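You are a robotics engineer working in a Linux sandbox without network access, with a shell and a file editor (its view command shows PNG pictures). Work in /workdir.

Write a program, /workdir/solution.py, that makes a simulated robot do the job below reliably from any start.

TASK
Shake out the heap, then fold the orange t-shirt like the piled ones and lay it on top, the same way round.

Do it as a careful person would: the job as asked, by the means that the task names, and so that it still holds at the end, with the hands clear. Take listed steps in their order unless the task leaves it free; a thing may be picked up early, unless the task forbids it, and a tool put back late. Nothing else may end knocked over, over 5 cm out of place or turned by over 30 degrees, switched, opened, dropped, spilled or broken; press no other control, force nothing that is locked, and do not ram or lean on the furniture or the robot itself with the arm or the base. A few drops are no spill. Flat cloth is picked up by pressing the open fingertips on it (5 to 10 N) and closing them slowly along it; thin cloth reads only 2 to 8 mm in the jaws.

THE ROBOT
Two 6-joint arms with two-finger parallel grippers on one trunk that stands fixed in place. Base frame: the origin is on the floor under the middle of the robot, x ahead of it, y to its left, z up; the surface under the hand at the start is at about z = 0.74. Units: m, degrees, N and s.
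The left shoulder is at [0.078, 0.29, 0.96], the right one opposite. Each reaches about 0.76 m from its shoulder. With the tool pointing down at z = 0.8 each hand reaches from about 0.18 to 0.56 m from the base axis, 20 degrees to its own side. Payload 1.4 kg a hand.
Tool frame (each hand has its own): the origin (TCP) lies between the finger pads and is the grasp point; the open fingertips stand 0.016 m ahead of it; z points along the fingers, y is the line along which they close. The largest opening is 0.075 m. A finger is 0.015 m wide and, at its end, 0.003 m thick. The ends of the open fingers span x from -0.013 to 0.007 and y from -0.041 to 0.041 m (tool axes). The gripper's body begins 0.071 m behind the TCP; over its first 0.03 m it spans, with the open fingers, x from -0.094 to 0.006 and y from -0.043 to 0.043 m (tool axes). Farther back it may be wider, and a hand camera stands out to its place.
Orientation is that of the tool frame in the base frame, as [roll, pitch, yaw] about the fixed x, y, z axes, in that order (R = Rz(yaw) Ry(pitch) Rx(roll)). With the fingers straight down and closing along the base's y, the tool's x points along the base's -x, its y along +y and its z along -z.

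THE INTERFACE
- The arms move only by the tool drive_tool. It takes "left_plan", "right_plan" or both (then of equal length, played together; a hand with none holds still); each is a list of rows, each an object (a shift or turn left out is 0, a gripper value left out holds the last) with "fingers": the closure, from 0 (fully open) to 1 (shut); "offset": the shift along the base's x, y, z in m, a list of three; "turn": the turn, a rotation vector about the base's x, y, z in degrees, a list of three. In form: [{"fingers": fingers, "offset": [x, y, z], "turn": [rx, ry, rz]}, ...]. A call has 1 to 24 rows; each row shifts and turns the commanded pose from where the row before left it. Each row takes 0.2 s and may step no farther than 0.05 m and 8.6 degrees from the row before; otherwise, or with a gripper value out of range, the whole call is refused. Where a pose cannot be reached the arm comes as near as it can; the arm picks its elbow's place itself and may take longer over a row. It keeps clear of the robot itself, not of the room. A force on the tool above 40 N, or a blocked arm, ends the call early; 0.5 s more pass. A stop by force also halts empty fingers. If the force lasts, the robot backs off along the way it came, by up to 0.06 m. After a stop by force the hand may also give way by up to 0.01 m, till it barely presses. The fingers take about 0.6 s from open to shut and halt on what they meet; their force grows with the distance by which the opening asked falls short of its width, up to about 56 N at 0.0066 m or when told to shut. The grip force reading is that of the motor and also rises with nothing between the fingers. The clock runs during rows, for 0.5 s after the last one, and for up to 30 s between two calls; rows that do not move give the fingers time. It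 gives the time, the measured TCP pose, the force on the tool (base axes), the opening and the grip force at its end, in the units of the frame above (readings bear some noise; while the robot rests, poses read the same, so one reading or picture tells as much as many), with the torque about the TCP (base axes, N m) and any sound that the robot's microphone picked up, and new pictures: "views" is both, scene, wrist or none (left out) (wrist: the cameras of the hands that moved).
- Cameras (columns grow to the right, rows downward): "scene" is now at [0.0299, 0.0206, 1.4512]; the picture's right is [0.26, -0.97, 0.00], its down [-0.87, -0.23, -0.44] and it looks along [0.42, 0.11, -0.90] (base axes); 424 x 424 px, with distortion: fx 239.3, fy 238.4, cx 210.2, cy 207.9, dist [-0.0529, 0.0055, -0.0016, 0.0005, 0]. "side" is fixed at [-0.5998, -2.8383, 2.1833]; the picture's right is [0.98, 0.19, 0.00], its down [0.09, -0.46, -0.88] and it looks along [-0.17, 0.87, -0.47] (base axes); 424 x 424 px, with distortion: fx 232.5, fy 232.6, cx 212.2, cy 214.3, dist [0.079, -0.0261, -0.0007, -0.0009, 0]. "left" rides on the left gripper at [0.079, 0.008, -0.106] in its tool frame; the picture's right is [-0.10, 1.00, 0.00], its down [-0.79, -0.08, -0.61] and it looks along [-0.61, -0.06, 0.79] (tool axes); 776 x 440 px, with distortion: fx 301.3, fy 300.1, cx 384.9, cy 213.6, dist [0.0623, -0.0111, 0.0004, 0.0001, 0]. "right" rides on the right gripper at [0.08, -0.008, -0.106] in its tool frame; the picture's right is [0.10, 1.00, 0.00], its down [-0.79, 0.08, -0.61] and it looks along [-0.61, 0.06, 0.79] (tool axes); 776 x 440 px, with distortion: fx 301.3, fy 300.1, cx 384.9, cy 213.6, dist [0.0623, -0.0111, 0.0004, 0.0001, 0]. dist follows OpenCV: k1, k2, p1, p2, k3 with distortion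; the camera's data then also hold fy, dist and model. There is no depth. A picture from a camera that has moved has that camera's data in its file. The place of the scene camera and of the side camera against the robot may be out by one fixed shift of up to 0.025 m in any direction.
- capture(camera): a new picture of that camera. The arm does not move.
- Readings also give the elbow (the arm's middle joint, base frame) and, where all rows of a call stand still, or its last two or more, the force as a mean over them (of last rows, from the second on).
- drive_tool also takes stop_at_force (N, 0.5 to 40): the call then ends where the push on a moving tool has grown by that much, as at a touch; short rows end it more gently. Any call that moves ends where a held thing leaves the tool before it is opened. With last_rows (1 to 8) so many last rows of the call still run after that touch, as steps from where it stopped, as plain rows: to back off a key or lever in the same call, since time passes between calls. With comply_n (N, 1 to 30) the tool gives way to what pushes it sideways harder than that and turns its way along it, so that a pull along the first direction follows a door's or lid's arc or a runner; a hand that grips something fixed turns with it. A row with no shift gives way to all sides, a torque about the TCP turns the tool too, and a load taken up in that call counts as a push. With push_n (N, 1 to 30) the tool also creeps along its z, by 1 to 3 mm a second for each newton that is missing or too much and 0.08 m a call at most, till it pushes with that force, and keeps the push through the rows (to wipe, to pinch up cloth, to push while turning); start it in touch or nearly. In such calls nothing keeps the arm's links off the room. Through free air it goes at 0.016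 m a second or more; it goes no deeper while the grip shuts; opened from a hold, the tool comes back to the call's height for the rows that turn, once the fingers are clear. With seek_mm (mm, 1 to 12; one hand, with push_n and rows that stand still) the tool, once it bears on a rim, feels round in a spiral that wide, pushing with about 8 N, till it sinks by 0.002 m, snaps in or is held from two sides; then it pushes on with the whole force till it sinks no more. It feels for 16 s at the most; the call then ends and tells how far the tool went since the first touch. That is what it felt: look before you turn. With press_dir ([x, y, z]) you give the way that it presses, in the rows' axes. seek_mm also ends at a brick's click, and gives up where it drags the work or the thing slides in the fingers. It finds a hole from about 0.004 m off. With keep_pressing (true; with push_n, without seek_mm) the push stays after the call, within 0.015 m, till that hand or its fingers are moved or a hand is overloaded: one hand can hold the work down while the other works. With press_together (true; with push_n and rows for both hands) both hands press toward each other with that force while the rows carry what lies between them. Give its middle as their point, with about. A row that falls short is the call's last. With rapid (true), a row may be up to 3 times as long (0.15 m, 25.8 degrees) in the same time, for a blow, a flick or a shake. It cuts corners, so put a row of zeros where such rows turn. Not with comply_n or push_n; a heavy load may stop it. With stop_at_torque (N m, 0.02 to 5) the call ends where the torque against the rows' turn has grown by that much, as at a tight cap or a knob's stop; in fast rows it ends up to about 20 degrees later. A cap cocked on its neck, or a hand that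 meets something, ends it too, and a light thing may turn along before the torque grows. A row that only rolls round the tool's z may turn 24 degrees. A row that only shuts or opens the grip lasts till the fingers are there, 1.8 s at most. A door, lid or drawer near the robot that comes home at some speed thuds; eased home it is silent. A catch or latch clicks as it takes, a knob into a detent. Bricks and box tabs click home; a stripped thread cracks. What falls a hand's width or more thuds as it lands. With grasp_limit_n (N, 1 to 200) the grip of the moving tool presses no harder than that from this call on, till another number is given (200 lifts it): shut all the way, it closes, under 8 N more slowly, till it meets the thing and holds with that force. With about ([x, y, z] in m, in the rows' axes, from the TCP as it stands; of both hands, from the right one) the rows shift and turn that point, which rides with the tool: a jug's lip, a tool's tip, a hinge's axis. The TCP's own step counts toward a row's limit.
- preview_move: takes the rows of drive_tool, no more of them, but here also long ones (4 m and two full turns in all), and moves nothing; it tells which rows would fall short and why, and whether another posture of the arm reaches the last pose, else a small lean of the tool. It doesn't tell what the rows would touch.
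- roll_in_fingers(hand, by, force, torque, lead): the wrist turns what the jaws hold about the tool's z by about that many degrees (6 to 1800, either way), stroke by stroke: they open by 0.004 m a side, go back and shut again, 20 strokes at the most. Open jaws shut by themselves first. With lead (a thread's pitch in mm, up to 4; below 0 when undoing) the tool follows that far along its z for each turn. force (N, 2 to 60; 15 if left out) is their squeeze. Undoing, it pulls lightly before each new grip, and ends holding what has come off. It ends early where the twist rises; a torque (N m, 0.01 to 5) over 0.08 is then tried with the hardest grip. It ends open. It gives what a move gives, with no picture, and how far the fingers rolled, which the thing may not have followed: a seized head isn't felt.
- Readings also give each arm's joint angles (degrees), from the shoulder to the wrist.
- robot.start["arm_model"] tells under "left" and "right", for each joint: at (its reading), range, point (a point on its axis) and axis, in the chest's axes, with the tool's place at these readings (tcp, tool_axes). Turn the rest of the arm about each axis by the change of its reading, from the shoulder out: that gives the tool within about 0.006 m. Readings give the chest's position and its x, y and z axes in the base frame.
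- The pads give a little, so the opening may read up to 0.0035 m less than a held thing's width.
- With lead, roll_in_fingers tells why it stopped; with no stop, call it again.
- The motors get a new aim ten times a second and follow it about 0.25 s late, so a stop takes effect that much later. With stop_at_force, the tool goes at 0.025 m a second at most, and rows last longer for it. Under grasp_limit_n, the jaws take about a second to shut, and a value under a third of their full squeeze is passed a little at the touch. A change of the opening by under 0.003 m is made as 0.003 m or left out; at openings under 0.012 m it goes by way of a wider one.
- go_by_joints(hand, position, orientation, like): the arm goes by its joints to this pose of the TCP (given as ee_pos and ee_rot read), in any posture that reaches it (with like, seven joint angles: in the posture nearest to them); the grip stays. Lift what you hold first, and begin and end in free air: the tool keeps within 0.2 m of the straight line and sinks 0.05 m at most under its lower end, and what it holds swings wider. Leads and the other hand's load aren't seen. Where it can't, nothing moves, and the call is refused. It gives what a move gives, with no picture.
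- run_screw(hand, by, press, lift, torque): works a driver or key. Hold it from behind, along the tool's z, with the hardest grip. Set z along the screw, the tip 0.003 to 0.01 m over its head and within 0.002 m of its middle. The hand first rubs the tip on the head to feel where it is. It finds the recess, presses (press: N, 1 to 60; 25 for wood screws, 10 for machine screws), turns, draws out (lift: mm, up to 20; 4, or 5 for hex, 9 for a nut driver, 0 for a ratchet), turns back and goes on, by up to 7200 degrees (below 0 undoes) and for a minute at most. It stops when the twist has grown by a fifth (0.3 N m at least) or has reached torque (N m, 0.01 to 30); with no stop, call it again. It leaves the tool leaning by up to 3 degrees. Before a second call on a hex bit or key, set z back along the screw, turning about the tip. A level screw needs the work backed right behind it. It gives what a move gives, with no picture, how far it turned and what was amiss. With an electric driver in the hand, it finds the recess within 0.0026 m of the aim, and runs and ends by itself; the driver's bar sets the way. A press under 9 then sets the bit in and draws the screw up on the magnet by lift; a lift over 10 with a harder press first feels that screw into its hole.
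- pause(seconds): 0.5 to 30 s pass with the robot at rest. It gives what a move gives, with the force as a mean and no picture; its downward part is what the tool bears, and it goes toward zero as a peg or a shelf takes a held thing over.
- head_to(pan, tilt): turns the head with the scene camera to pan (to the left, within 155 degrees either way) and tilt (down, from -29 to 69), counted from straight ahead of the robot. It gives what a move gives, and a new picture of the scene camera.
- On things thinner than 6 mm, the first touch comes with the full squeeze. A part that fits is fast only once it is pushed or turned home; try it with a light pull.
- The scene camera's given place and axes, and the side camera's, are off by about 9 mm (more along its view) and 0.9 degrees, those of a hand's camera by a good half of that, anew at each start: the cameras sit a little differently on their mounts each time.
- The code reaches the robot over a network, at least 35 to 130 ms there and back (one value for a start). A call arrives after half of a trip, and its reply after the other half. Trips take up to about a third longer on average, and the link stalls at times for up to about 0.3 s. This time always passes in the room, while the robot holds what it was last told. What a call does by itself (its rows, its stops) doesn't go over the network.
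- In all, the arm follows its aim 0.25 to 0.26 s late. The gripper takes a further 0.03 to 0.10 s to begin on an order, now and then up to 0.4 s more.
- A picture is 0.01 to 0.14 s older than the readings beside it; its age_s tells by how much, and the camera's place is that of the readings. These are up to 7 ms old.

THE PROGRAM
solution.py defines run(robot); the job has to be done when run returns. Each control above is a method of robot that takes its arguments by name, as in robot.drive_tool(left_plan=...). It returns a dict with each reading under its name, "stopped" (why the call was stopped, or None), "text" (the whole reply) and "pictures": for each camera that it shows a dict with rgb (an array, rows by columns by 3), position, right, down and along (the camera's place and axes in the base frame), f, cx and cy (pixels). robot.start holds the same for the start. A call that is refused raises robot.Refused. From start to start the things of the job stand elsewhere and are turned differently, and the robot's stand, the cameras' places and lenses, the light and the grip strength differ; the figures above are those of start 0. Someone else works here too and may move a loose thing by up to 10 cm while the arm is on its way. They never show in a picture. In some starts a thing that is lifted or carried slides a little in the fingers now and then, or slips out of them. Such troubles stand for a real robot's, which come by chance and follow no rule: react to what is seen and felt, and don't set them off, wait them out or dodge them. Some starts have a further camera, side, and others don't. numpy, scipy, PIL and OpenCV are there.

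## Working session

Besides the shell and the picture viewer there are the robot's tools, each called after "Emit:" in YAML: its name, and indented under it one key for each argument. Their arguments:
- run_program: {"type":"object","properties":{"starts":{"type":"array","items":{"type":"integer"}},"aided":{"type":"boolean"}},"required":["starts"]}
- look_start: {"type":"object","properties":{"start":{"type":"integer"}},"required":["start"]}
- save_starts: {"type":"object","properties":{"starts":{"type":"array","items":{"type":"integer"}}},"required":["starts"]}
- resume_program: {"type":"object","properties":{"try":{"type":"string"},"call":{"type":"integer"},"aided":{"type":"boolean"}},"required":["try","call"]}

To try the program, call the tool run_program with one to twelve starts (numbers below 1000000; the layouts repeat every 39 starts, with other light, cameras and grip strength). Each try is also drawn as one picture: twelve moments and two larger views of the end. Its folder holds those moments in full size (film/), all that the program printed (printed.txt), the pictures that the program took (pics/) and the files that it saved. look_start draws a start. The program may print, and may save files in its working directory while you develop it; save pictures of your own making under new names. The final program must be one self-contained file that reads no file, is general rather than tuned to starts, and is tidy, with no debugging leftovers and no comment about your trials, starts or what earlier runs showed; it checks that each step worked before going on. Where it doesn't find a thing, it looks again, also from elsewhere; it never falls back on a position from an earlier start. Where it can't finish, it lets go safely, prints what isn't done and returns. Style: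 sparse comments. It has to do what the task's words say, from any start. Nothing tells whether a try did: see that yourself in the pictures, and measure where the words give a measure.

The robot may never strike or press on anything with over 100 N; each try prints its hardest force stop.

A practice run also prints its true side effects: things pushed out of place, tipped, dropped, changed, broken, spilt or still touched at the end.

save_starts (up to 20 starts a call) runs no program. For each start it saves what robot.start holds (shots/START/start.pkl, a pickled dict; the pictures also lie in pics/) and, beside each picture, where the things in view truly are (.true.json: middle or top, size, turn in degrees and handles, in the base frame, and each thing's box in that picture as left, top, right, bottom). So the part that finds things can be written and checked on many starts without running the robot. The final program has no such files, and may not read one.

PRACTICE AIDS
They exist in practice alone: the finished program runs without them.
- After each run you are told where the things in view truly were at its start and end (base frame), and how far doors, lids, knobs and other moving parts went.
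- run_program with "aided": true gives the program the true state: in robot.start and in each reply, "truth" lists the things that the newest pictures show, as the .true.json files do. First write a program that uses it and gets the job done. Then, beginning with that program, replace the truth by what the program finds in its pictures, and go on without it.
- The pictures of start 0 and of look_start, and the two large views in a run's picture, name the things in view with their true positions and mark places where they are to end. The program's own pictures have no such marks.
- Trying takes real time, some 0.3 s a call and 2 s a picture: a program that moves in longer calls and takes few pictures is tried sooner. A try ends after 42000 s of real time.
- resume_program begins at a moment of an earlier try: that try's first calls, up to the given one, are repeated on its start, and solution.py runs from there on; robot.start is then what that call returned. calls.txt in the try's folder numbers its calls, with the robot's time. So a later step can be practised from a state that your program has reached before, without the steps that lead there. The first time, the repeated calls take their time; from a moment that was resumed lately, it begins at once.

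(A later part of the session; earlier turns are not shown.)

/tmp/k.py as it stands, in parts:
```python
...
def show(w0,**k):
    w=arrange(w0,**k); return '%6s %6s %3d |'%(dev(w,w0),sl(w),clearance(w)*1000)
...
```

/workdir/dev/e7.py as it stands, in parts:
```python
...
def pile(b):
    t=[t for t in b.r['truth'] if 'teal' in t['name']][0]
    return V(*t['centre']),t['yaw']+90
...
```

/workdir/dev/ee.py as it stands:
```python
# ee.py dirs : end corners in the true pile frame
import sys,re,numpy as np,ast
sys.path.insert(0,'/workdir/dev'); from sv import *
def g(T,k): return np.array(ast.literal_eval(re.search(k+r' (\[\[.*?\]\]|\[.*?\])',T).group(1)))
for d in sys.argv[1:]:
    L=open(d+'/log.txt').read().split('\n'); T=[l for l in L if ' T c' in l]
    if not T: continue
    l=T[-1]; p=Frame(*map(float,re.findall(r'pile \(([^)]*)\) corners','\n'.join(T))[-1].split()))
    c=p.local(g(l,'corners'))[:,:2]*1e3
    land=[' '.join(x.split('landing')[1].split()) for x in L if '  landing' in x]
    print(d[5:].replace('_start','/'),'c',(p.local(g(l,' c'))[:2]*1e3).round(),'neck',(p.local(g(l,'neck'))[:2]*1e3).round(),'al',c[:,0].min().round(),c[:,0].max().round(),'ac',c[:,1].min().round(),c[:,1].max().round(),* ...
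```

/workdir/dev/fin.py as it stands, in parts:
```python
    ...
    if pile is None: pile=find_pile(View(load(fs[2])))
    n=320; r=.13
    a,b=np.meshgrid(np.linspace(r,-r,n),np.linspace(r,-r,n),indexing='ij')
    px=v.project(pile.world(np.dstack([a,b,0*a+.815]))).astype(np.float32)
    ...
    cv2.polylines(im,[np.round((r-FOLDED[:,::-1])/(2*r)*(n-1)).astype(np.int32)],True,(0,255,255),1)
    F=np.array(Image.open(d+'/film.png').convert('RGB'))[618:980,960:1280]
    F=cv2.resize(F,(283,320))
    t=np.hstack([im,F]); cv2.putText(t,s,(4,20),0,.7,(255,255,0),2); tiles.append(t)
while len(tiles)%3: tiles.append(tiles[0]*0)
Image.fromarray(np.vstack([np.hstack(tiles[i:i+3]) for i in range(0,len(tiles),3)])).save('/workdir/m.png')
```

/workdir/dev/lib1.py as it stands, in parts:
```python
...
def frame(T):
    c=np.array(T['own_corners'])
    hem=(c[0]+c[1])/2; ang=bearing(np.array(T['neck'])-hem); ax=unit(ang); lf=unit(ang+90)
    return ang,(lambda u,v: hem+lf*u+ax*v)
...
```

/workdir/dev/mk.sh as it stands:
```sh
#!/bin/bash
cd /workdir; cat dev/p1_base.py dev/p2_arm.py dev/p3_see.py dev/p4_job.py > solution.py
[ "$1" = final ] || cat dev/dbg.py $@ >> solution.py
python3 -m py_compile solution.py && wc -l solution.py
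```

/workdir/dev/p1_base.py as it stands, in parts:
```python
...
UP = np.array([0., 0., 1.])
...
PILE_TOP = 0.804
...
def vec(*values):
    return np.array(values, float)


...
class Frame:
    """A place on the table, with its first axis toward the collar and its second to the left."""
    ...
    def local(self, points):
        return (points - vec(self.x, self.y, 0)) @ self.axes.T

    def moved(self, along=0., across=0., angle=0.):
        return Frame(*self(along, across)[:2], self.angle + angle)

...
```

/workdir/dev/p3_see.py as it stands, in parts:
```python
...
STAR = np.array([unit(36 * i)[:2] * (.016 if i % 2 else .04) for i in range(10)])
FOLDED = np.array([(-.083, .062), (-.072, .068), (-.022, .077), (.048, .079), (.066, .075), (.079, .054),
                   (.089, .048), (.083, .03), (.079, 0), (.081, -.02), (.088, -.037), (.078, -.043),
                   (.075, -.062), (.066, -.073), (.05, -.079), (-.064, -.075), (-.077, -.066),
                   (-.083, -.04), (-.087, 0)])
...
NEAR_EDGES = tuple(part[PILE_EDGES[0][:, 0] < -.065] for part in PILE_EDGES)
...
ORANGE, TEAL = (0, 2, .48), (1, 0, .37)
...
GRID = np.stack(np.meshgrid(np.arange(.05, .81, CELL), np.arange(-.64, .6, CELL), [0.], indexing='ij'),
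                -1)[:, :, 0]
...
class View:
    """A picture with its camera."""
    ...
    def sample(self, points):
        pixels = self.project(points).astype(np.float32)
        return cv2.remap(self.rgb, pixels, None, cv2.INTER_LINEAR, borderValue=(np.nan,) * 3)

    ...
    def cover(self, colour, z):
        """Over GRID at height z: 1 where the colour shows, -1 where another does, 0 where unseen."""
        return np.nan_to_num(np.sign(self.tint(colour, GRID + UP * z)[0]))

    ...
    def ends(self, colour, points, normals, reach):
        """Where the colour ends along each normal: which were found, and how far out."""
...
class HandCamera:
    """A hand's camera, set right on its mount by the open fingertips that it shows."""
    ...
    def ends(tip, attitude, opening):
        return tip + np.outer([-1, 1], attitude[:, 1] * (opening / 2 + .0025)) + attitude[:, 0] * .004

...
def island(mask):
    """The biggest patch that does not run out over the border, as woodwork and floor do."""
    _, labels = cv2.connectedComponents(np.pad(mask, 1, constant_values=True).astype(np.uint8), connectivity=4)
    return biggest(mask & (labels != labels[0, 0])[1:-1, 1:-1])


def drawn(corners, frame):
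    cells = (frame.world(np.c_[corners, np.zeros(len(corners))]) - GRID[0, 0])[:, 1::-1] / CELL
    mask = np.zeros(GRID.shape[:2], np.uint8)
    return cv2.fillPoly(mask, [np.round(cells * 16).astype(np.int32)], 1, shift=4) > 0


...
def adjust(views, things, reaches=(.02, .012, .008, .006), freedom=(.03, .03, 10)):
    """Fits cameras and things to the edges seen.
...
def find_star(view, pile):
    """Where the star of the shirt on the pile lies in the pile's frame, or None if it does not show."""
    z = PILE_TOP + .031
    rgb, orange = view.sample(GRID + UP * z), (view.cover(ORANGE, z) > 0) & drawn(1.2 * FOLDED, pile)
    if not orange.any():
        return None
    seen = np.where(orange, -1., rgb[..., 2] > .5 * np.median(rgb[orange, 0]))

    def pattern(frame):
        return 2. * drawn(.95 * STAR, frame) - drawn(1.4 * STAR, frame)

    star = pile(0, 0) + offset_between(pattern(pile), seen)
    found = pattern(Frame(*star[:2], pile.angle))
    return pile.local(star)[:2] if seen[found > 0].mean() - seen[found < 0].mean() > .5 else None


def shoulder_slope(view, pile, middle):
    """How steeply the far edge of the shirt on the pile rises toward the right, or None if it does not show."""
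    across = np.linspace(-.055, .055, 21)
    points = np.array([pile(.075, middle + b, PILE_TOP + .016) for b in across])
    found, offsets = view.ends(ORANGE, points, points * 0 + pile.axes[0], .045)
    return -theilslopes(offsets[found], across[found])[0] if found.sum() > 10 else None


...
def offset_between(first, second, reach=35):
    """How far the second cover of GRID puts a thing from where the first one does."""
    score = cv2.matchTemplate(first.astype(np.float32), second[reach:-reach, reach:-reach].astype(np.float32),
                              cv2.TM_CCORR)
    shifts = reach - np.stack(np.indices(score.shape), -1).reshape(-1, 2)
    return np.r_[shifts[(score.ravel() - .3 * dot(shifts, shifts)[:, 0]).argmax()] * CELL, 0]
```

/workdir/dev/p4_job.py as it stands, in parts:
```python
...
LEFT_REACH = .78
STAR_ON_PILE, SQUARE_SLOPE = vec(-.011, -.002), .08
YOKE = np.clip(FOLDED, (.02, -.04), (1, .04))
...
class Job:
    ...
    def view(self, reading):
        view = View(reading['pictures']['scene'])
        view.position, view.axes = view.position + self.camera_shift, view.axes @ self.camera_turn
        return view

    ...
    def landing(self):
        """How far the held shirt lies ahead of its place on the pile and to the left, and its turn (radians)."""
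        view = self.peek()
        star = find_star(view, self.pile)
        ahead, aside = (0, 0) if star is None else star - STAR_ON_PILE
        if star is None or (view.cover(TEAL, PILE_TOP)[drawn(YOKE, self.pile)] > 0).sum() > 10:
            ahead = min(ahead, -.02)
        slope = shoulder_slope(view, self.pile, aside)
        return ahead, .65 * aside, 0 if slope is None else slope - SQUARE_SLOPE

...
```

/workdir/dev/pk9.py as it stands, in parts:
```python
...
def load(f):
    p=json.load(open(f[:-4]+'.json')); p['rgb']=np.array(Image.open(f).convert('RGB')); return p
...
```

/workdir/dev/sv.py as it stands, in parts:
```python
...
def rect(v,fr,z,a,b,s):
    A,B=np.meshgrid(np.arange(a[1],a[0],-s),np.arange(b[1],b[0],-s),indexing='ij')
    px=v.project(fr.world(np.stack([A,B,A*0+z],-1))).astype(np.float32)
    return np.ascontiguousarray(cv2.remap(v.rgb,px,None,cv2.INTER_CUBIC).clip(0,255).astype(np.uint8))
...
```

View /workdir/m.png

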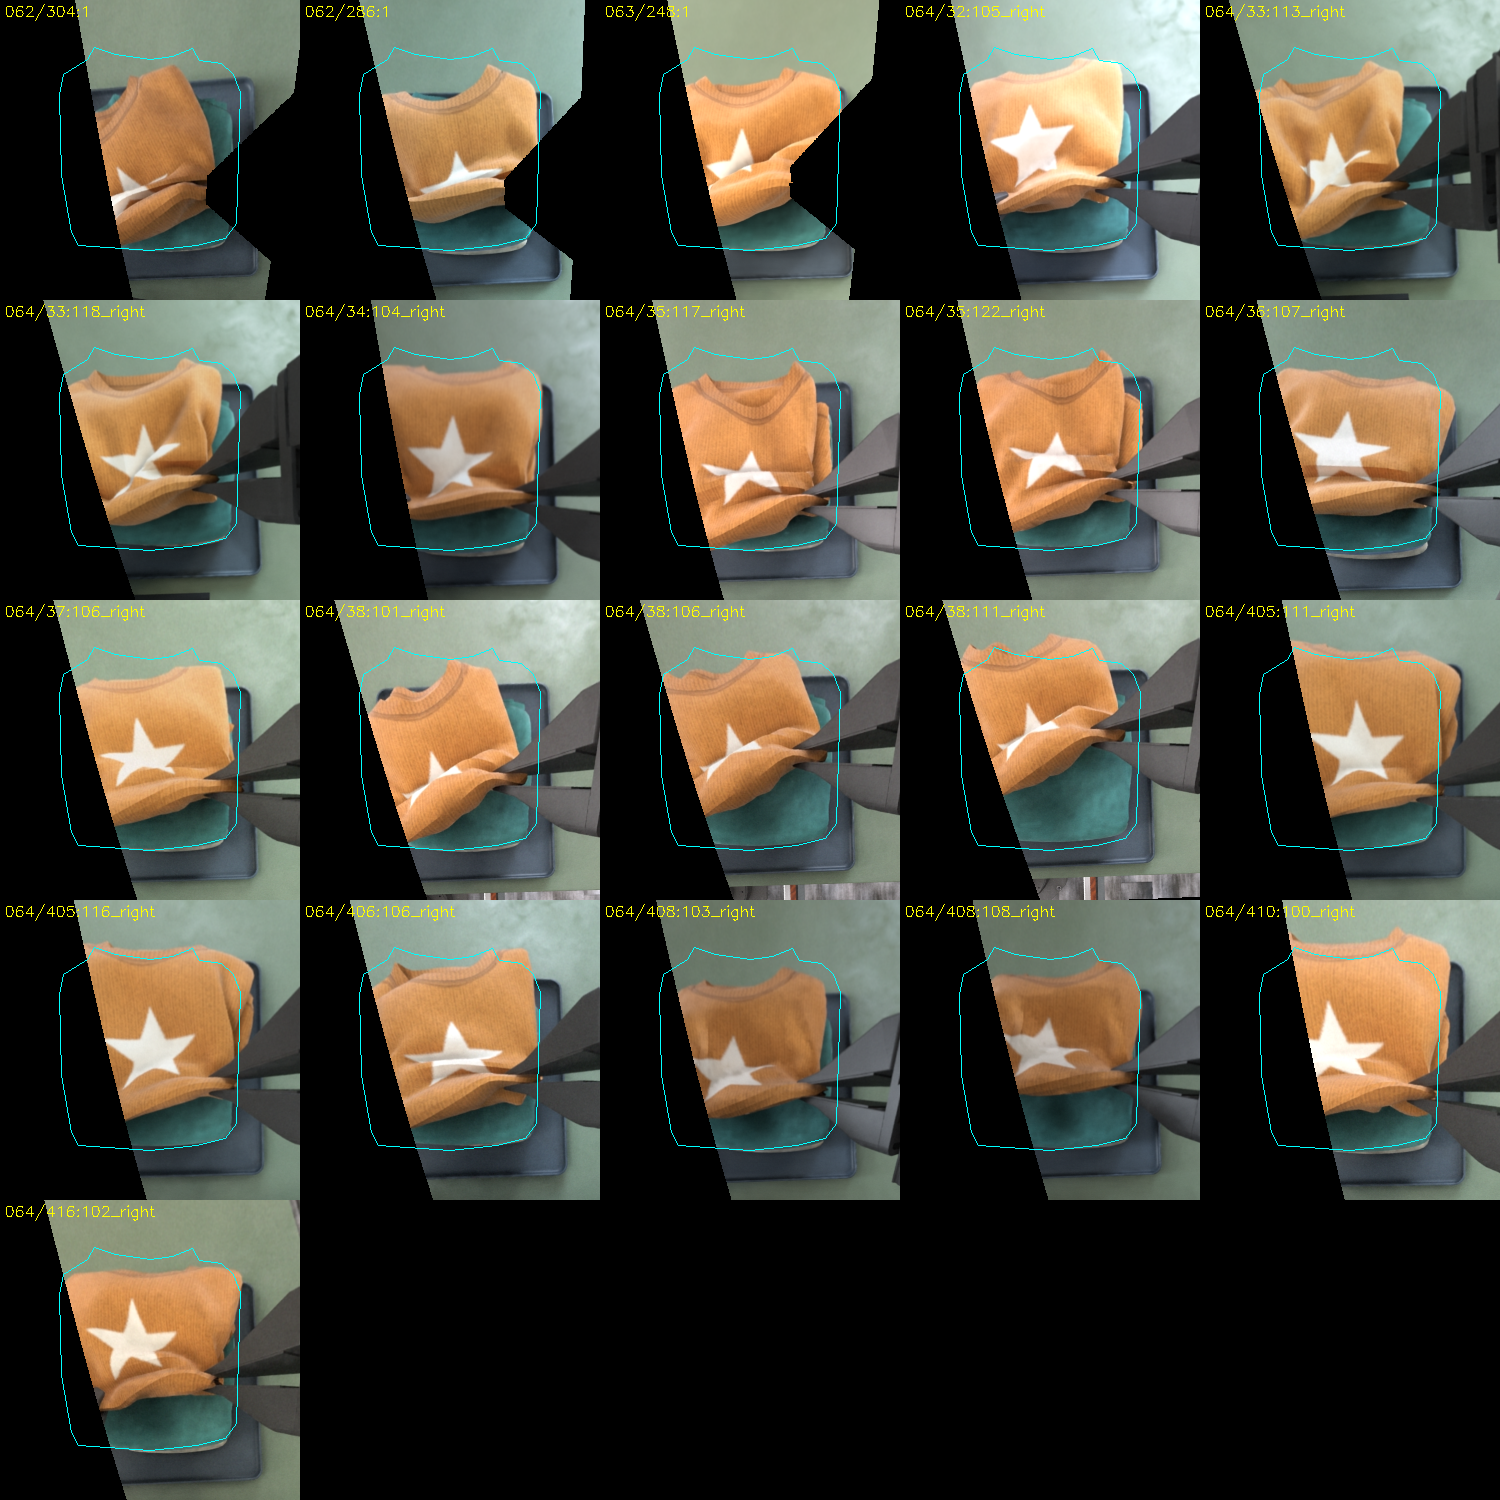

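```bash
cd /workdir; python dev/pk9.py runs/0*/peek*.pkl > /tmp/pk9.txt; python dev/ee.py runs/05[89]_* runs/06[0-3]_* > /tmp/ee.txt; python - <<'E'
import re,numpy as np
L=open('/tmp/pk9.txt').read().split('\n')[:-1]
names=[l.split()[0] for l in L]
R=np.array([[float(x) for x in re.findall(r'-?\d+\.?\d*|nan',l[12:])] for l in L])
# c0 c1 neck | a b s | a b s | a b s | edge slope hx hy hz
print(R.shape)
for k in (3,6,9):
    ok=R[:,k+2]>.35
    for y,col in ((0,k),(2,k),(1,k+1)):
        w=np.polyfit(R[ok,col],R[ok,y],1); print(k,y,w.round(2),(np.polyval(w,R[ok,col])-R[ok,y]).std().round(1),end=' | ')
    print('min score',np.sort(R[:,k+2])[:6],'mean diff',(R[ok,k]-R[ok,3]).mean().round(1),(R[ok,k+1]-R[ok,4]).mean().round(1))
print('d',np.percentile(R[:,6]-11-R[:,14],[0,10,25,50,75,90,100]))
last={n.split(':')[0]:r for n,r in zip(names,R)}
Q=[]
for l in open('/tmp/ee.txt'):
    n=l.split()[0]
    if n in last and n[:3] in('060','061','062','063'):
        v=[float(x) for x in re.findall(r'-?\d+\.?\d*',l[len(n):])]
        r=last[n]; Q.append([r[6],r[14],v[0],v[2],v[4],v[5],r[3]])
Q=np.array(Q); print(len(Q))
Q=Q[Q[:,6]<6]
for y,nm in ((2,'c'),(3,'neck'),(4,'near'),(5,'far')):
    A=np.c_[Q[:,:2],np.ones(len(Q))]; w=np.linalg.lstsq(A,Q[:,y],rcond=None)[0]; print(nm,w.round(2),(A@w-Q[:,y]).std().round(1),Q[:,y].mean().round(1),Q[:,y].std().round(1))
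print(Q[:,:2].mean(0))
E
```

```text
(112, 17)
3 0 [ 0.76 -1.4 ] 7.0 | 3 2 [ 0.81 89.93] 7.9 | 3 1 [0.43 0.42] 6.1 | min score [0.24 0.38 0.4  0.52 0.53 0.54] mean diff 0.0 0.0
6 0 [0.85 2.32] 6.2 | 6 2 [ 0.97 94.44] 6.6 | 6 1 [0.47 0.43] 5.6 | min score [0.53 0.73 0.78 0.8  0.83 0.89] mean diff -3.9 -0.3
9 0 [0.81 2.36] 6.7 | 9 2 [ 0.93 94.59] 6.8 | 9 1 [0.49 0.43] 5.5 | min score [-0.07  0.71  0.74  0.82  0.85  0.86] mean diff -4.3 -0.5
d [ 1.  15.1 20.  25.  34.  39.9 54. ]
47
c [0.76 0.19 3.79] 8.9 -9.0 10.5
neck [ 1.310e+00 -2.000e-02  9.269e+01] 8.5 85.3 11.5
near [  0.47   0.19 -79.38] 9.0 -90.3 9.8
far [ 1.23 -0.29 80.44] 7.8 84.8 10.0
[ -6.35  -42.475]
```

```bash
cd /workdir; cat > dev/pk10.py <<'E'
import sys, pickle, glob, json
exec(''.join(open('/workdir/dev/'+f).read() for f in ('p1_base.py','p2_arm.py','p3_see.py','p4_job.py')))
def tr(T):
    o=[t for t in T if 'orange' in t['name']][0]; p=[t for t in T if 'teal' in t['name']]
    return o,(Frame(*p[0]['centre'][:2],p[0]['yaw']+90) if p else None)
def star2(view, pile, cut, ang=0):
    z = PILE_TOP + .031
    rgb, orange = view.sample(GRID + UP * z), (view.cover(ORANGE, z) > 0) & drawn(1.2 * FOLDED, pile)
    seen = np.where(orange, -1., rgb[..., 2] > .5 * np.median(rgb[orange, 0]))
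    def pattern(frame):
        return (2. * drawn(.95 * STAR, frame) - drawn(1.4 * STAR, frame)) * (frame.local(GRID)[..., 0] > cut)
    out=[]
    for a in ang:
        star = pile(0, 0) + offset_between(pattern(pile.moved(angle=a)), seen)
        found = pattern(Frame(*star[:2], pile.angle+a))
        out.append([*pile.local(star)[:2], seen[found > 0].mean() - seen[found < 0].mean(),a])
    return np.array(out)
def slope(v,pts,n,t,reach=.045):
    found, off = v.ends(ORANGE, pts, pts * 0 + n, reach)
    return (theilslopes(off[found], t[found])[0],np.median(off[found])) if found.sum() > 7 else (np.nan,np.nan)
R=[];N=[]
for f in sys.argv[1:]:
    d=pickle.load(open(f,'rb')); pile=Frame(*d['pile'])
    if not d.get('during'): continue
    P=tr(d['during'])[1] or pile
    o=tr(d['during'])[0]; n=P.local(np.array(o['neck'])); c=P.local(np.array(o['centre']))
    cam=HandCamera.__new__(HandCamera); cam.shift=d['shift']; v0=cam.view(*d['sight']); tip=d['sight'][1]
    v=adjust([(v0,tip,vec(.006,.006,.003,3,3,3))],[(TEAL,NEAR_EDGES,pile)],freedom=0)[0][0]
    S=star2(v,pile,-.004,np.arange(-24,25,6)); w=np.exp((S[:,2]-S[:,2].max())/.03); sa=np.radians(w@S[:,3]/w.sum()); s=S[4]
    sh=shoulder_slope(v,pile,s[1]+.002); sh=np.nan if sh is None else sh
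    t=np.linspace(.01,.06,15); rs,ro=slope(v,np.array([pile(s[0]+a+.005,-.065,PILE_TOP+.02) for a in t]),-pile.axes[1],t,.035)
    t=np.linspace(-.03,.04,15); h=pile.local(tip); ns,no=slope(v,np.array([pile(h[0]-.02,b,PILE_TOP+.04) for b in t]),-pile.axes[0],t)
    R.append([np.arctan2(*(n-c)[1::-1]),n[1],c[1],s[1],sh,sa,rs,ro,ns,h[1]]); N.append(f)
pickle.dump((N,np.array(R)),open('/tmp/pk10.pkl','wb'))
E
time python dev/pk10.py runs/0*/peek*.pkl; python - <<'E'
import pickle,numpy as np,itertools
N,R=pickle.load(open('/tmp/pk10.pkl','rb')); nm='rot neck c star sh sa rs ro ns hand'.split()
print(dict(zip(nm,np.isnan(R).sum(0)))); R=R[np.isfinite(R).all(1)]
for y in (0,1,2):
    out=[]
    for k in (1,2,3):
        o=[]
        for cols in itertools.combinations(range(3,10),k):
            A=np.c_[R[:,cols],np.ones(len(R))]; w=np.linalg.lstsq(A,R[:,y],rcond=None)[0]; o.append(((A@w-R[:,y]).std().round(4),[nm[c] for c in cols],w.round(3).tolist()))
        out+=sorted(o)[:3 if k<3 else 2]
    print(nm[y],R[:,y].std().round(4)); [print('  ',*o) for o in out]
E
```

```text
{'rot': np.int64(0), 'neck': np.int64(0), 'c': np.int64(0), 'star': np.int64(0), 'sh': np.int64(0), 'sa': np.int64(0), 'rs': np.int64(37), 'ro': np.int64(37), 'ns': np.int64(0), 'hand': np.int64(0)}
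rot 0.1928
   0.124 ['sh'] [0.847, -0.055]
   0.1352 ['sa'] [0.74, -0.0]
   0.1637 ['star'] [10.73, -0.045]
   0.1118 ['sh', 'sa'] [0.579, 0.383, -0.035]
   0.1132 ['sh', 'hand'] [0.795, -7.357, -0.419]
   0.1189 ['star', 'sh'] [4.259, 0.736, -0.062]
   0.1017 ['star', 'sh', 'hand'] [6.133, 0.622, -9.182, -0.519]
   0.1052 ['sh', 'sa', 'hand'] [0.59, 0.31, -5.703, -0.321]
neck 0.0194
   0.0097 ['sh'] [0.096, -0.003]
   0.0129 ['sa'] [0.078, 0.003]
   0.0136 ['star'] [1.46, -0.003]
   0.0071 ['star', 'sh'] [0.795, 0.076, -0.005]
   0.0085 ['sh', 'sa'] [0.073, 0.033, -0.002]
   0.0091 ['sh', 'ro'] [0.083, -0.434, -0.0]
   0.0059 ['star', 'sh', 'sa'] [0.747, 0.057, 0.028, -0.003]
   0.0063 ['star', 'sh', 'hand'] [0.896, 0.069, -0.495, -0.029]
c 0.0078
   0.0064 ['star'] [0.481, 0.001]
   0.0065 ['ro'] [-0.467, 0.006]
   0.007 ['sh'] [0.02, 0.002]
   0.006 ['star', 'ro'] [0.33, -0.288, 0.004]
   0.0062 ['star', 'hand'] [0.458, 0.238, 0.013]
   0.0062 ['star', 'sh'] [0.397, 0.01, 0.001]
   0.0058 ['star', 'ro', 'hand'] [0.32, -0.269, 0.207, 0.014]
   0.0058 ['star', 'sh', 'hand'] [0.332, 0.013, 0.319, 0.017]
real	0m26.732s
user	0m22.476s
sys	0m4.935s
```

```bash
cd /workdir; python - <<'E'
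import re
p='dev/p3_see.py'; s=open(p).read()
s=s.replace('''    """Where the star of the shirt on the pile lies in the pile's frame, or None if it does not show."""''','''    """Where the star of the shirt on the pile lies in the pile's frame, or None if its far half does not show."""''')
s=s.replace("seen = np.where(orange, -1., rgb[..., 2] > .5 * np.median(rgb[orange, 0]))","seen = np.where(orange, -1., rgb.min(-1) > .5 * np.median(rgb[orange, 0]))")
s=s.replace("return 2. * drawn(.95 * STAR, frame) - drawn(1.4 * STAR, frame)","return (2. * drawn(.95 * STAR, frame) - drawn(1.4 * STAR, frame)) * (frame.local(GRID)[..., 0] > -.004)")
s=s.replace("seen[found < 0].mean() > .5 else None","seen[found < 0].mean() > .35 else None")
open(p,'w').write(s)
p='dev/p4_job.py'; s=open(p).read()
s=s.replace("vec(-.011, -.002), .08","vec(-.016, -.002), .08")
s=s.replace("if star is None or (view.cover(TEAL","if (view.cover(TEAL")
open(p,'w').write(s)
E
sed -i 's/rgb\[..., 2\] > .5/rgb.min(-1) > .5/' dev/pk9.py; python dev/pk9.py runs/062_start304/peek1.pkl runs/062_start286/peek1.pkl $(grep start38 /tmp/peeks.txt); python dev/pk5.py runs/0*/peek*.pkl | grep -v ahead
```

```text
062/304:1    c  -18    8 neck   58 |  -11   10 (0.24)  -24   25 (0.53)   15   -2 (-0.07) edge -2 slope 0.23 hand [-41. -54. 843.]
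062/286:1    c  -13   -1 neck   64 |    3  -14 (0.38)  -15   -7 (0.89)  -15   -7 (0.92) edge -22 slope 0.35 hand [-35. -59. 840.]
064/38:101_right c  nan  nan neck  nan |    2    9 (0.27)   -8    9 (0.41)  -14   11 (0.49) edge -7 slope 0.14 hand [-38. -45. 842.]
064/38:106_right c  nan  nan neck  nan |   16   14 (0.36)    6   14 (0.54)    6   14 (0.67) edge 3 slope 0.02 hand [-18. -46. 844.]
064/38:111_right c  nan  nan neck  nan |   33   15 (0.39)   25   16 (0.55)   25   16 (0.67) edge 25 slope -0.03 hand [  2. -45. 843.]
[ 0.844 -0.002] 0.0062
[0.723 0.   ] 0.0056
[0.876 0.003] 0.1082
```

```bash
cd /workdir; grep -H "^CREASE_AT" dev/p4_0*.py dev/p4_job.py; python - <<'E'
import re,numpy as np
Q=[]
for l in open('/tmp/ee.txt'):
    n=l.split()[0]; v=[float(x) for x in re.findall(r'-?\d+\.?\d*',l[len(n):])]
    if abs(v[0])<40 and abs(v[1])<40: Q.append([int(n[:3]),v[7]-v[6],v[5]-v[4],v[6],v[7]])
Q=np.array(Q)
for r in np.unique(Q[:,0]): q=Q[Q[:,0]==r]; print(r,len(q),q[:,1:].mean(0).round(),q[:,1:].std(0).round())
E
cat dev/en.py | head -30; python -c "
import json;d=json.load(open('/workdir/shots/0/pics/000_scene.true.json')) if 0 else None" ; ls shots | head -3
```

```text
dev/p4_054.py:CREASE_AT_SHOULDER, CREASE_AT_HEM = .08, .053
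dev/p4_058.py:CREASE_AT_SHOULDER, CREASE_AT_HEM = .08, .053
dev/p4_059.py:CREASE_AT_SHOULDER, CREASE_AT_HEM = .08, .053
dev/p4_060.py:CREASE_AT_SHOULDER, CREASE_AT_HEM = .08, .053
dev/p4_061.py:CREASE_AT_SHOULDER, CREASE_AT_HEM = .08, .053
dev/p4_062.py:CREASE_AT_SHOULDER, CREASE_AT_HEM = .08, .053
dev/p4_063.py:CREASE_AT_SHOULDER, CREASE_AT_HEM = .08, .053
dev/p4_064.py:CREASE_AT_SHOULDER, CREASE_AT_HEM = .08, .053
dev/p4_job.py:CREASE_AT_SHOULDER, CREASE_AT_HEM = .08, .053
58.0 11 [164. 170. -74.  90.] [ 7.  8. 10.  7.]
59.0 12 [158. 178. -77.  81.] [11. 13.  7. 10.]
60.0 11 [161. 172. -83.  78.] [14.  8.  7. 11.]
61.0 11 [158. 176. -78.  80.] [9. 8. 9. 8.]
62.0 12 [158. 176. -75.  82.] [10.  9.  7. 10.]
63.0 12 [159. 178. -76.  84.] [9. 9. 7. 9.]
# en.py dirs : packet on the table, end from above, end close-up (two runs a row)
import sys,subprocess,cv2,numpy as np
src=open('/workdir/dev/ga.py').read().replace("np.hstack(ims+[im,cu])","np.hstack([ims[3],im,cu])").replace("cv2.imwrite('/workdir/m.png',np.vstack(rows)[:,:,::-1])","sheet(rows,2)")
exec(src)
0
1
10
```

```bash
cd /workdir; python - <<'E'
s=open('dev/fin.py').read()
s=s.replace("    n=320; r=.13\n","""    w=View(last); m=binary_fill_holes(island((w.cover(ORANGE,PILE_TOP+.006)>0)&(w.cover(ORANGE,PILE_TOP+.016)>0))); c=pile.local(GRID[m])[:,:2]*1e3
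    lo,hi=np.percentile(c,[.2,99.8],axis=0); st=find_star(w,pile); rect=cv2.minAreaRect(c.astype(np.float32))
    print('%4s beyond near %3.0f far %3.0f right %3.0f left %3.0f | size %3.0f x %3.0f (176 x 158) fill %.2f turn %3.0f star %s'%(s,-87-lo[0],hi[0]-89,-79-lo[1],hi[1]-79,*(hi-lo),m.sum()*4/np.prod(hi-lo),(rect[2]+45)%90-45,None if st is None else (st*1e3).round()),open(d+'/printed.txt').read().replace('\\n','; '))
    n=320; r=.13
""")
s=s.replace("""    F=np.array(Image.open(d+'/film.png').convert('RGB'))[618:980,960:1280]
    F=cv2.resize(F,(283,320))
    t=np.hstack([im,F]);""","    t=im;").replace("%3:","%4:").replace("i:i+3]) for i in range(0,len(tiles),3)","i:i+4]) for i in range(0,len(tiles),4)")
open('dev/fin.py','w').write(s)
E
python dev/fin.py 064 32 33 34 35 36 37 38 405 406 408 410 416
```

```text
  32 beyond near  -5 far  -5 right -19 left  11 | size 166 x 150 (176 x 158) fill 0.84 turn   3 star [-11.  14.] 
  33 beyond near   6 far  -3 right -16 left   6 | size 179 x 147 (176 x 158) fill 0.85 turn   6 star [-28.   5.] 
  34 beyond near   2 far   1 right   3 left   2 | size 179 x 163 (176 x 158) fill 0.87 turn  -4 star [-23.   6.] 
  35 beyond near  -0 far   6 right   4 left  -2 | size 182 x 159 (176 x 158) fill 0.87 turn   5 star [-21.  -6.] 
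  36 beyond near   3 far   1 right   9 left  -9 | size 180 x 158 (176 x 158) fill 0.86 turn  -6 star [-17.  -2.] 
  37 beyond near  -5 far  -2 right  -3 left  16 | size 168 x 172 (176 x 158) fill 0.86 turn   3 star [-12.   5.] 
  38 beyond near -30 far  20 right  -8 left  27 | size 167 x 177 (176 x 158) fill 0.76 turn  23 star [ 0. 12.] Not done: the shirt sticks out beyond the pile; Not done: the shirt does not cover the pile; 
 405 beyond near  -7 far  -7 right   9 left   2 | size 162 x 169 (176 x 158) fill 0.88 turn  -2 star [-21.  -1.] 
 406 beyond near  -2 far  -0 right  -6 left   2 | size 174 x 153 (176 x 158) fill 0.82 turn   9 star [-28.  -5.] 
 408 beyond near -18 far  10 right   8 left  -9 | size 168 x 157 (176 x 158) fill 0.89 turn   3 star [-20.   3.] 
 410 beyond near   2 far  -0 right   5 left   1 | size 178 x 164 (176 x 158) fill 0.88 turn  -2 star [-24.   1.] 
 416 beyond near -13 far  -2 right   2 left  15 | size 161 x 175 (176 x 158) fill 0.87 turn  -1 star [-9. 12.] 
```

```bash
cd /workdir; for p in 2_arm 3_see 4_job; do cp dev/p$p.py dev/p${p%_*}_065.py; done; dev/mk.sh final; awk 'length>120' solution.py | wc -l; diff <(cat dev/p3_064.py dev/p4_064.py) <(cat dev/p3_see.py dev/p4_job.py)
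```

```text
1307 solution.py
0
228c228
<     """Where the star of the shirt on the pile lies in the pile's frame, or None if it does not show."""
---
>     """Where the star of the shirt on the pile lies in the pile's frame, or None if its far half does not show."""
233c233
<     seen = np.where(orange, -1., rgb[..., 2] > .5 * np.median(rgb[orange, 0]))
---
>     seen = np.where(orange, -1., rgb.min(-1) > .5 * np.median(rgb[orange, 0]))
236c236
<         return 2. * drawn(.95 * STAR, frame) - drawn(1.4 * STAR, frame)
---
>         return (2. * drawn(.95 * STAR, frame) - drawn(1.4 * STAR, frame)) * (frame.local(GRID)[..., 0] > -.004)
240c240
<     return pile.local(star)[:2] if seen[found > 0].mean() - seen[found < 0].mean() > .5 else None
---
>     return pile.local(star)[:2] if seen[found > 0].mean() - seen[found < 0].mean() > .35 else None
405c405
< STAR_ON_PILE, SQUARE_SLOPE = vec(-.011, -.002), .08
---
> STAR_ON_PILE, SQUARE_SLOPE = vec(-.016, -.002), .08
569c569
<         if star is None or (view.cover(TEAL, PILE_TOP)[drawn(YOKE, self.pile)] > 0).sum() > 10:
---
>         if (view.cover(TEAL, PILE_TOP)[drawn(YOKE, self.pile)] > 0).sum() > 10:
```

Emit:
run_program:
  starts: [421,428,429,430,431,432,433,434,435,436,437,438]

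```text
start 421: the program ran to its end; ended at 282 s after 111 calls; force stops 0; side effects: none; picture: runs/065_start421/film.png
truly, at the start (base frame, m): orange baby t-shirt middle [0.448, 0.187, 0.742], its own corners (two of the hem, then the upper outer ends) [[0.231, 0.25, 0.742], [0.325, -0.002, 0.744], [0.603, 0.022, 0.743], [0.457, 0.414, 0.743]], the middle of its top edge [0.599, 0.244, 0.742], 100% lying open; folded teal t-shirt middle [0.344, -0.212, 0.794], turned -79.0 degrees; folded blue t-shirt middle [0.348, -0.205, 0.774], turned -78.0 degrees; folded cream t-shirt middle [0.346, -0.209, 0.754], turned -79.0 degrees; clothes tray middle [0.345, -0.211, 0.746], turned -79.0 degrees
truly, at the end (base frame, m): orange baby t-shirt middle [0.346, -0.218, 0.818], its own corners (two of the hem, then the upper outer ends) [[0.411, -0.19, 0.812], [0.424, -0.236, 0.815], [0.363, -0.204, 0.824], [0.339, -0.214, 0.813]], the middle of its top edge [0.427, -0.192, 0.806], 26% lying open; folded teal t-shirt middle [0.344, -0.212, 0.794], turned -79.0 degrees; folded blue t-shirt middle [0.348, -0.205, 0.774], turned -78.0 degrees; folded cream t-shirt middle [0.346, -0.209, 0.754], turned -79.0 degrees

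start 428: the program ran to its end; ended at 263 s after 102 calls; force stops 0; side effects: none; picture: runs/065_start428/film.png
truly, at the start (base frame, m): orange baby t-shirt middle [0.462, 0.041, 0.742], its own corners (two of the hem, then the upper outer ends) [[0.275, 0.17, 0.742], [0.284, -0.099, 0.744], [0.556, -0.165, 0.743], [0.543, 0.253, 0.743]], the middle of its top edge [0.622, 0.046, 0.742], 100% lying open; folded teal t-shirt middle [0.374, -0.368, 0.794], turned -89.0 degrees; folded blue t-shirt middle [0.379, -0.366, 0.774], turned -89.0 degrees; folded cream t-shirt middle [0.375, -0.37, 0.754], turned -90.0 degrees; clothes tray middle [0.375, -0.367, 0.746], turned -89.0 degrees
truly, at the end (base frame, m): orange baby t-shirt middle [0.372, -0.364, 0.818], its own corners (two of the hem, then the upper outer ends) [[0.427, -0.353, 0.813], [0.437, -0.387, 0.812], [0.386, -0.362, 0.83], [0.402, -0.318, 0.819]], the middle of its top edge [0.468, -0.365, 0.801], 28% lying open; folded teal t-shirt middle [0.374, -0.368, 0.794], turned -89.0 degrees; folded blue t-shirt middle [0.379, -0.366, 0.774], turned -89.0 degrees; folded cream t-shirt middle [0.375, -0.37, 0.754], turned -90.0 degrees; clothes tray middle [0.375, -0.367, 0.746], turned -89.0 degrees

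start 429: the program ran to its end; ended at 229 s after 93 calls; force stops 0; side effects: none; picture: runs/065_start429/film.png
truly, at the start (base frame, m): orange baby t-shirt middle [0.484, 0.076, 0.742], its own corners (two of the hem, then the upper outer ends) [[0.283, 0.18, 0.742], [0.325, -0.085, 0.744], [0.602, -0.117, 0.743], [0.538, 0.296, 0.743]], the middle of its top edge [0.643, 0.1, 0.742], 100% lying open; folded teal t-shirt middle [0.426, -0.403, 0.794], turned -96.0 degrees; folded blue t-shirt middle [0.429, -0.406, 0.774], turned -96.0 degrees; folded cream t-shirt middle [0.426, -0.41, 0.754], turned -97.0 degrees; clothes tray middle [0.428, -0.403, 0.746], turned -96.0 degrees
truly, at the end (base frame, m): orange baby t-shirt middle [0.408, -0.402, 0.819], its own corners (two of the hem, then the upper outer ends) [[0.446, -0.39, 0.807], [0.446, -0.455, 0.81], [0.468, -0.383, 0.821], [0.442, -0.4, 0.819]], the middle of its top edge [0.507, -0.426, 0.806], 30% lying open; folded teal t-shirt middle [0.426, -0.403, 0.794], turned -96.0 degrees; folded blue t-shirt middle [0.429, -0.406, 0.774], turned -96.0 degrees; folded cream t-shirt middle [0.426, -0.41, 0.754], turned -97.0 degrees; clothes tray middle [0.428, -0.403, 0.746], turned -96.0 degrees

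start 430: the program ran to its end; ended at 245 s after 100 calls; force stops 0; side effects: none; picture: runs/065_start430/film.png
truly, at the start (base frame, m): orange baby t-shirt middle [0.498, 0.038, 0.742], its own corners (two of the hem, then the upper outer ends) [[0.31, 0.165, 0.742], [0.321, -0.104, 0.744], [0.594, -0.167, 0.743], [0.576, 0.251, 0.743]], the middle of its top edge [0.658, 0.045, 0.742], 100% lying open; folded teal t-shirt middle [0.431, -0.394, 0.794], turned -63.0 degrees; folded blue t-shirt middle [0.433, -0.39, 0.774], turned -63.0 degrees; folded cream t-shirt middle [0.432, -0.393, 0.754], turned -64.0 degrees; clothes tray middle [0.432, -0.393, 0.746], turned -63.0 degrees
truly, at the end (base frame, m): orange baby t-shirt middle [0.429, -0.396, 0.817], its own corners (two of the hem, then the upper outer ends) [[0.451, -0.355, 0.807], [0.479, -0.41, 0.816], [0.462, -0.357, 0.815], [0.46, -0.397, 0.805]], the middle of its top edge [0.522, -0.359, 0.792], 32% lying open; folded teal t-shirt middle [0.431, -0.394, 0.794], turned -63.0 degrees; folded blue t-shirt middle [0.433, -0.39, 0.774], turned -63.0 degrees; folded cream t-shirt middle [0.432, -0.393, 0.754], turned -64.0 degrees; clothes tray middle [0.432, -0.393, 0.746], turned -63.0 degrees

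start 431: the program ran to its end; ended at 247 s after 99 calls; force stops 0; side effects: none; picture: runs/065_start431/film.png
truly, at the start (base frame, m): orange baby t-shirt middle [0.504, 0.199, 0.742], its own corners (two of the hem, then the upper outer ends) [[0.307, 0.31, 0.742], [0.341, 0.043, 0.744], [0.617, 0.002, 0.743], [0.566, 0.417, 0.743]], the middle of its top edge [0.664, 0.219, 0.742], 100% lying open; folded teal t-shirt middle [0.42, -0.261, 0.794], turned -70.0 degrees; folded blue t-shirt middle [0.422, -0.254, 0.774], turned -70.0 degrees; folded cream t-shirt middle [0.421, -0.258, 0.754], turned -71.0 degrees; clothes tray middle [0.42, -0.26, 0.746], turned -70.0 degrees
truly, at the end (base frame, m): orange baby t-shirt middle [0.415, -0.258, 0.818], its own corners (two of the hem, then the upper outer ends) [[0.442, -0.211, 0.806], [0.469, -0.268, 0.807], [0.443, -0.23, 0.82], [0.458, -0.25, 0.805]], the middle of its top edge [0.51, -0.23, 0.795], 31% lying open; folded teal t-shirt middle [0.42, -0.261, 0.794], turned -70.0 degrees

start 432: the program ran to its end; ended at 266 s after 111 calls; force stops 0; side effects: none; picture: runs/065_start432/film.png
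truly, at the start (base frame, m): orange baby t-shirt middle [0.412, 0.135, 0.742], its own corners (two of the hem, then the upper outer ends) [[0.251, 0.295, 0.742], [0.212, 0.029, 0.744], [0.468, -0.084, 0.743], [0.528, 0.33, 0.743]], the middle of its top edge [0.571, 0.112, 0.742], 100% lying open; folded teal t-shirt middle [0.327, -0.293, 0.794], turned -93.0 degrees; folded blue t-shirt middle [0.33, -0.294, 0.774], turned -92.0 degrees; folded cream t-shirt middle [0.327, -0.298, 0.754], turned -93.0 degrees; clothes tray middle [0.328, -0.293, 0.746], turned -93.0 degrees
truly, at the end (base frame, m): orange baby t-shirt middle [0.31, -0.302, 0.818], its own corners (two of the hem, then the upper outer ends) [[0.374, -0.33, 0.816], [0.379, -0.312, 0.811], [0.31, -0.28, 0.825], [0.328, -0.292, 0.813]], the middle of its top edge [0.393, -0.294, 0.806], 26% lying open; folded teal t-shirt middle [0.327, -0.293, 0.794], turned -93.0 degrees; folded blue t-shirt middle [0.33, -0.294, 0.774], turned -92.0 degrees; folded cream t-shirt middle [0.327, -0.298, 0.754], turned -93.0 degrees; clothes tray middle [0.328, -0.293, 0.746], turned -93.0 degrees

start 433: the program ran to its end; ended at 259 s after 105 calls; force stops 0; side effects: none; picture: runs/065_start433/film.png
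truly, at the start (base frame, m): orange baby t-shirt middle [0.443, 0.145, 0.742], its own corners (two of the hem, then the upper outer ends) [[0.223, 0.199, 0.742], [0.327, -0.049, 0.744], [0.604, -0.015, 0.743], [0.444, 0.371, 0.743]], the middle of its top edge [0.592, 0.206, 0.742], 100% lying open; folded teal t-shirt middle [0.42, -0.256, 0.794], turned -77.0 degrees; folded blue t-shirt middle [0.424, -0.249, 0.774], turned -77.0 degrees; folded cream t-shirt middle [0.422, -0.252, 0.754], turned -78.0 degrees; clothes tray middle [0.421, -0.255, 0.746], turned -77.0 degrees
truly, at the end (base frame, m): orange baby t-shirt middle [0.408, -0.259, 0.817], its own corners (two of the hem, then the upper outer ends) [[0.468, -0.219, 0.811], [0.488, -0.293, 0.808], [0.441, -0.233, 0.83], [0.418, -0.248, 0.811]], the middle of its top edge [0.498, -0.234, 0.806], 30% lying open; folded teal t-shirt middle [0.42, -0.256, 0.794], turned -77.0 degrees

start 434: the program ran to its end; ended at 255 s after 104 calls; force stops 0; side effects: none; picture: runs/065_start434/film.png
truly, at the start (base frame, m): orange baby t-shirt middle [0.421, 0.04, 0.742], its own corners (two of the hem, then the upper outer ends) [[0.236, 0.171, 0.742], [0.241, -0.098, 0.744], [0.512, -0.167, 0.743], [0.504, 0.251, 0.743]], the middle of its top edge [0.581, 0.043, 0.742], 100% lying open; folded teal t-shirt middle [0.394, -0.364, 0.794], turned -112.0 degrees; folded blue t-shirt middle [0.396, -0.371, 0.774], turned -112.0 degrees; folded cream t-shirt middle [0.392, -0.372, 0.754], turned -113.0 degrees; clothes tray middle [0.395, -0.364, 0.746], turned -112.0 degrees
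truly, at the end (base frame, m): orange baby t-shirt middle [0.378, -0.358, 0.817], its own corners (two of the hem, then the upper outer ends) [[0.441, -0.357, 0.814], [0.406, -0.459, 0.812], [0.409, -0.35, 0.831], [0.394, -0.366, 0.813]], the middle of its top edge [0.472, -0.386, 0.806], 32% lying open; folded teal t-shirt middle [0.394, -0.364, 0.794], turned -112.0 degrees; folded blue t-shirt middle [0.396, -0.371, 0.774], turned -112.0 degrees; folded cream t-shirt middle [0.392, -0.372, 0.754], turned -113.0 degrees; clothes tray middle [0.395, -0.364, 0.746], turned -112.0 degrees

start 435: the program ran to its end; ended at 268 s after 110 calls; force stops 0; side effects: none; picture: runs/065_start435/film.png
truly, at the start (base frame, m): orange baby t-shirt middle [0.439, 0.159, 0.742], its own corners (two of the hem, then the upper outer ends) [[0.285, 0.325, 0.742], [0.236, 0.06, 0.744], [0.488, -0.062, 0.743], [0.563, 0.349, 0.743]], the middle of its top edge [0.598, 0.13, 0.742], 100% lying open; folded teal t-shirt middle [0.344, -0.264, 0.794], turned -90.0 degrees; folded blue t-shirt middle [0.348, -0.263, 0.774], turned -90.0 degrees; folded cream t-shirt middle [0.344, -0.267, 0.754], turned -91.0 degrees; clothes tray middle [0.345, -0.264, 0.746], turned -90.0 degrees
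truly, at the end (base frame, m): orange baby t-shirt middle [0.335, -0.261, 0.817], its own corners (two of the hem, then the upper outer ends) [[0.38, -0.236, 0.808], [0.376, -0.262, 0.813], [0.335, -0.275, 0.814], [0.357, -0.254, 0.814]], the middle of its top edge [0.438, -0.26, 0.8], 31% lying open; folded teal t-shirt middle [0.343, -0.264, 0.794], turned -90.0 degrees; folded blue t-shirt middle [0.347, -0.263, 0.774], turned -90.0 degrees; folded cream t-shirt middle [0.344, -0.267, 0.754], turned -91.0 degrees; clothes tray middle [0.345, -0.264, 0.746], turned -90.0 degrees

start 436: the program ran to its end; ended at 323 s after 124 calls; force stops 0; side effects: none; picture: runs/065_start436/film.png
truly, at the start (base frame, m): orange baby t-shirt middle [0.445, 0.087, 0.742], its own corners (two of the hem, then the upper outer ends) [[0.227, 0.146, 0.742], [0.325, -0.104, 0.744], [0.603, -0.075, 0.743], [0.45, 0.314, 0.743]], the middle of its top edge [0.595, 0.146, 0.742], 100% lying open; folded teal t-shirt middle [0.385, -0.342, 0.794], turned -74.0 degrees; folded blue t-shirt middle [0.389, -0.335, 0.774], turned -74.0 degrees; folded cream t-shirt middle [0.387, -0.339, 0.754], turned -75.0 degrees; clothes tray middle [0.386, -0.341, 0.746], turned -75.0 degrees
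truly, at the end (base frame, m): orange baby t-shirt middle [0.398, -0.352, 0.818], its own corners (two of the hem, then the upper outer ends) [[0.447, -0.292, 0.81], [0.466, -0.371, 0.807], [0.445, -0.336, 0.809], [0.41, -0.338, 0.812]], the middle of its top edge [0.477, -0.324, 0.796], 29% lying open; folded teal t-shirt middle [0.385, -0.342, 0.794], turned -74.0 degrees; folded blue t-shirt middle [0.389, -0.335, 0.774], turned -74.0 degrees; folded cream t-shirt middle [0.387, -0.339, 0.754], turned -75.0 degrees; clothes tray middle [0.386, -0.341, 0.746], turned -75.0 degrees

start 437: the program ran to its end; ended at 255 s after 103 calls; force stops 0; side effects: none; picture: runs/065_start437/film.png
truly, at the start (base frame, m): orange baby t-shirt middle [0.479, 0.204, 0.742], its own corners (two of the hem, then the upper outer ends) [[0.283, 0.315, 0.742], [0.315, 0.048, 0.744], [0.592, 0.007, 0.743], [0.541, 0.422, 0.743]], the middle of its top edge [0.639, 0.223, 0.742], 100% lying open; folded teal t-shirt middle [0.404, -0.201, 0.794], turned -96.0 degrees; folded blue t-shirt middle [0.407, -0.205, 0.774], turned -96.0 degrees; folded cream t-shirt middle [0.404, -0.208, 0.754], turned -97.0 degrees; clothes tray middle [0.405, -0.201, 0.746], turned -96.0 degrees
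truly, at the end (base frame, m): orange baby t-shirt middle [0.4, -0.202, 0.819], its own corners (two of the hem, then the upper outer ends) [[0.44, -0.177, 0.806], [0.44, -0.269, 0.813], [0.434, -0.177, 0.827], [0.424, -0.202, 0.808]], the middle of its top edge [0.501, -0.213, 0.791], 29% lying open

start 438: the program ran to its end; ended at 323 s after 129 calls; force stops 0; side effects: none; picture: runs/065_start438/film.png
truly, at the start (base frame, m): orange baby t-shirt middle [0.414, 0.087, 0.742], its own corners (two of the hem, then the upper outer ends) [[0.194, 0.138, 0.742], [0.301, -0.109, 0.744], [0.578, -0.07, 0.743], [0.412, 0.313, 0.743]], the middle of its top edge [0.562, 0.151, 0.742], 100% lying open; folded teal t-shirt middle [0.389, -0.307, 0.794], turned -104.0 degrees; folded blue t-shirt middle [0.391, -0.315, 0.774], turned -103.0 degrees; folded cream t-shirt middle [0.388, -0.317, 0.754], turned -105.0 degrees; clothes tray middle [0.39, -0.306, 0.746], turned -104.0 degrees
truly, at the end (base frame, m): orange baby t-shirt middle [0.388, -0.329, 0.82], its own corners (two of the hem, then the upper outer ends) [[0.462, -0.377, 0.805], [0.433, -0.37, 0.812], [0.431, -0.305, 0.831], [0.368, -0.338, 0.817]], the middle of its top edge [0.474, -0.335, 0.802], 26% lying open; folded teal t-shirt middle [0.389, -0.307, 0.794], turned -104.0 degrees; folded blue t-shirt middle [0.391, -0.315, 0.774], turned -103.0 degrees; folded cream t-shirt middle [0.388, -0.317, 0.754], turned -105.0 degrees; clothes tray middle [0.39, -0.306, 0.746], turned -104.0 degrees
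Not done: the shirt does not cover the pile
```

```bash
cd /workdir; python dev/fin.py 065 421 428 429 430 431 432 433 434 435 436 437 438
```

```text
 421 beyond near  -5 far   2 right   1 left  -5 | size 173 x 154 (176 x 158) fill 0.87 turn   6 star [-24.  -7.] 
 428 beyond near  -1 far  -7 right -16 left   5 | size 169 x 147 (176 x 158) fill 0.92 turn   0 star [-32.   9.] 
 429 beyond near  10 far  -2 right   6 left  -4 | size 184 x 161 (176 x 158) fill 0.87 turn  -5 star [-35.   4.] 
 430 beyond near   5 far   6 right   8 left  -4 | size 187 x 162 (176 x 158) fill 0.88 turn  -2 star [-13.  -3.] 
 431 beyond near  -3 far   3 right   0 left  12 | size 177 x 170 (176 x 158) fill 0.90 turn  -0 star [-16.  -3.] 
 432 beyond near   8 far -15 right  -3 left  -3 | size 170 x 152 (176 x 158) fill 0.87 turn   6 star [-42.  -5.] 
 433 beyond near   7 far  -8 right   0 left   4 | size 175 x 162 (176 x 158) fill 0.90 turn  -0 star [-38.   5.] 
 434 beyond near   6 far -10 right   5 left   3 | size 172 x 166 (176 x 158) fill 0.88 turn   6 star [-39.   1.] 
 435 beyond near   3 far  -1 right -11 left   5 | size 178 x 152 (176 x 158) fill 0.91 turn   1 star [-20.   1.] 
 436 beyond near -18 far  -6 right   8 left  -8 | size 152 x 158 (176 x 158) fill 0.84 turn  -7 star [-10.  -8.] 
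 437 beyond near  -5 far  -3 right  -1 left   0 | size 169 x 157 (176 x 158) fill 0.89 turn  -1 star [-16.  -2.] 
 438 beyond near  -8 far  -1 right  10 left -15 | size 167 x 152 (176 x 158) fill 0.83 turn  -3 star [-17.  -6.] Not done: the shirt does not cover the pile; 
```

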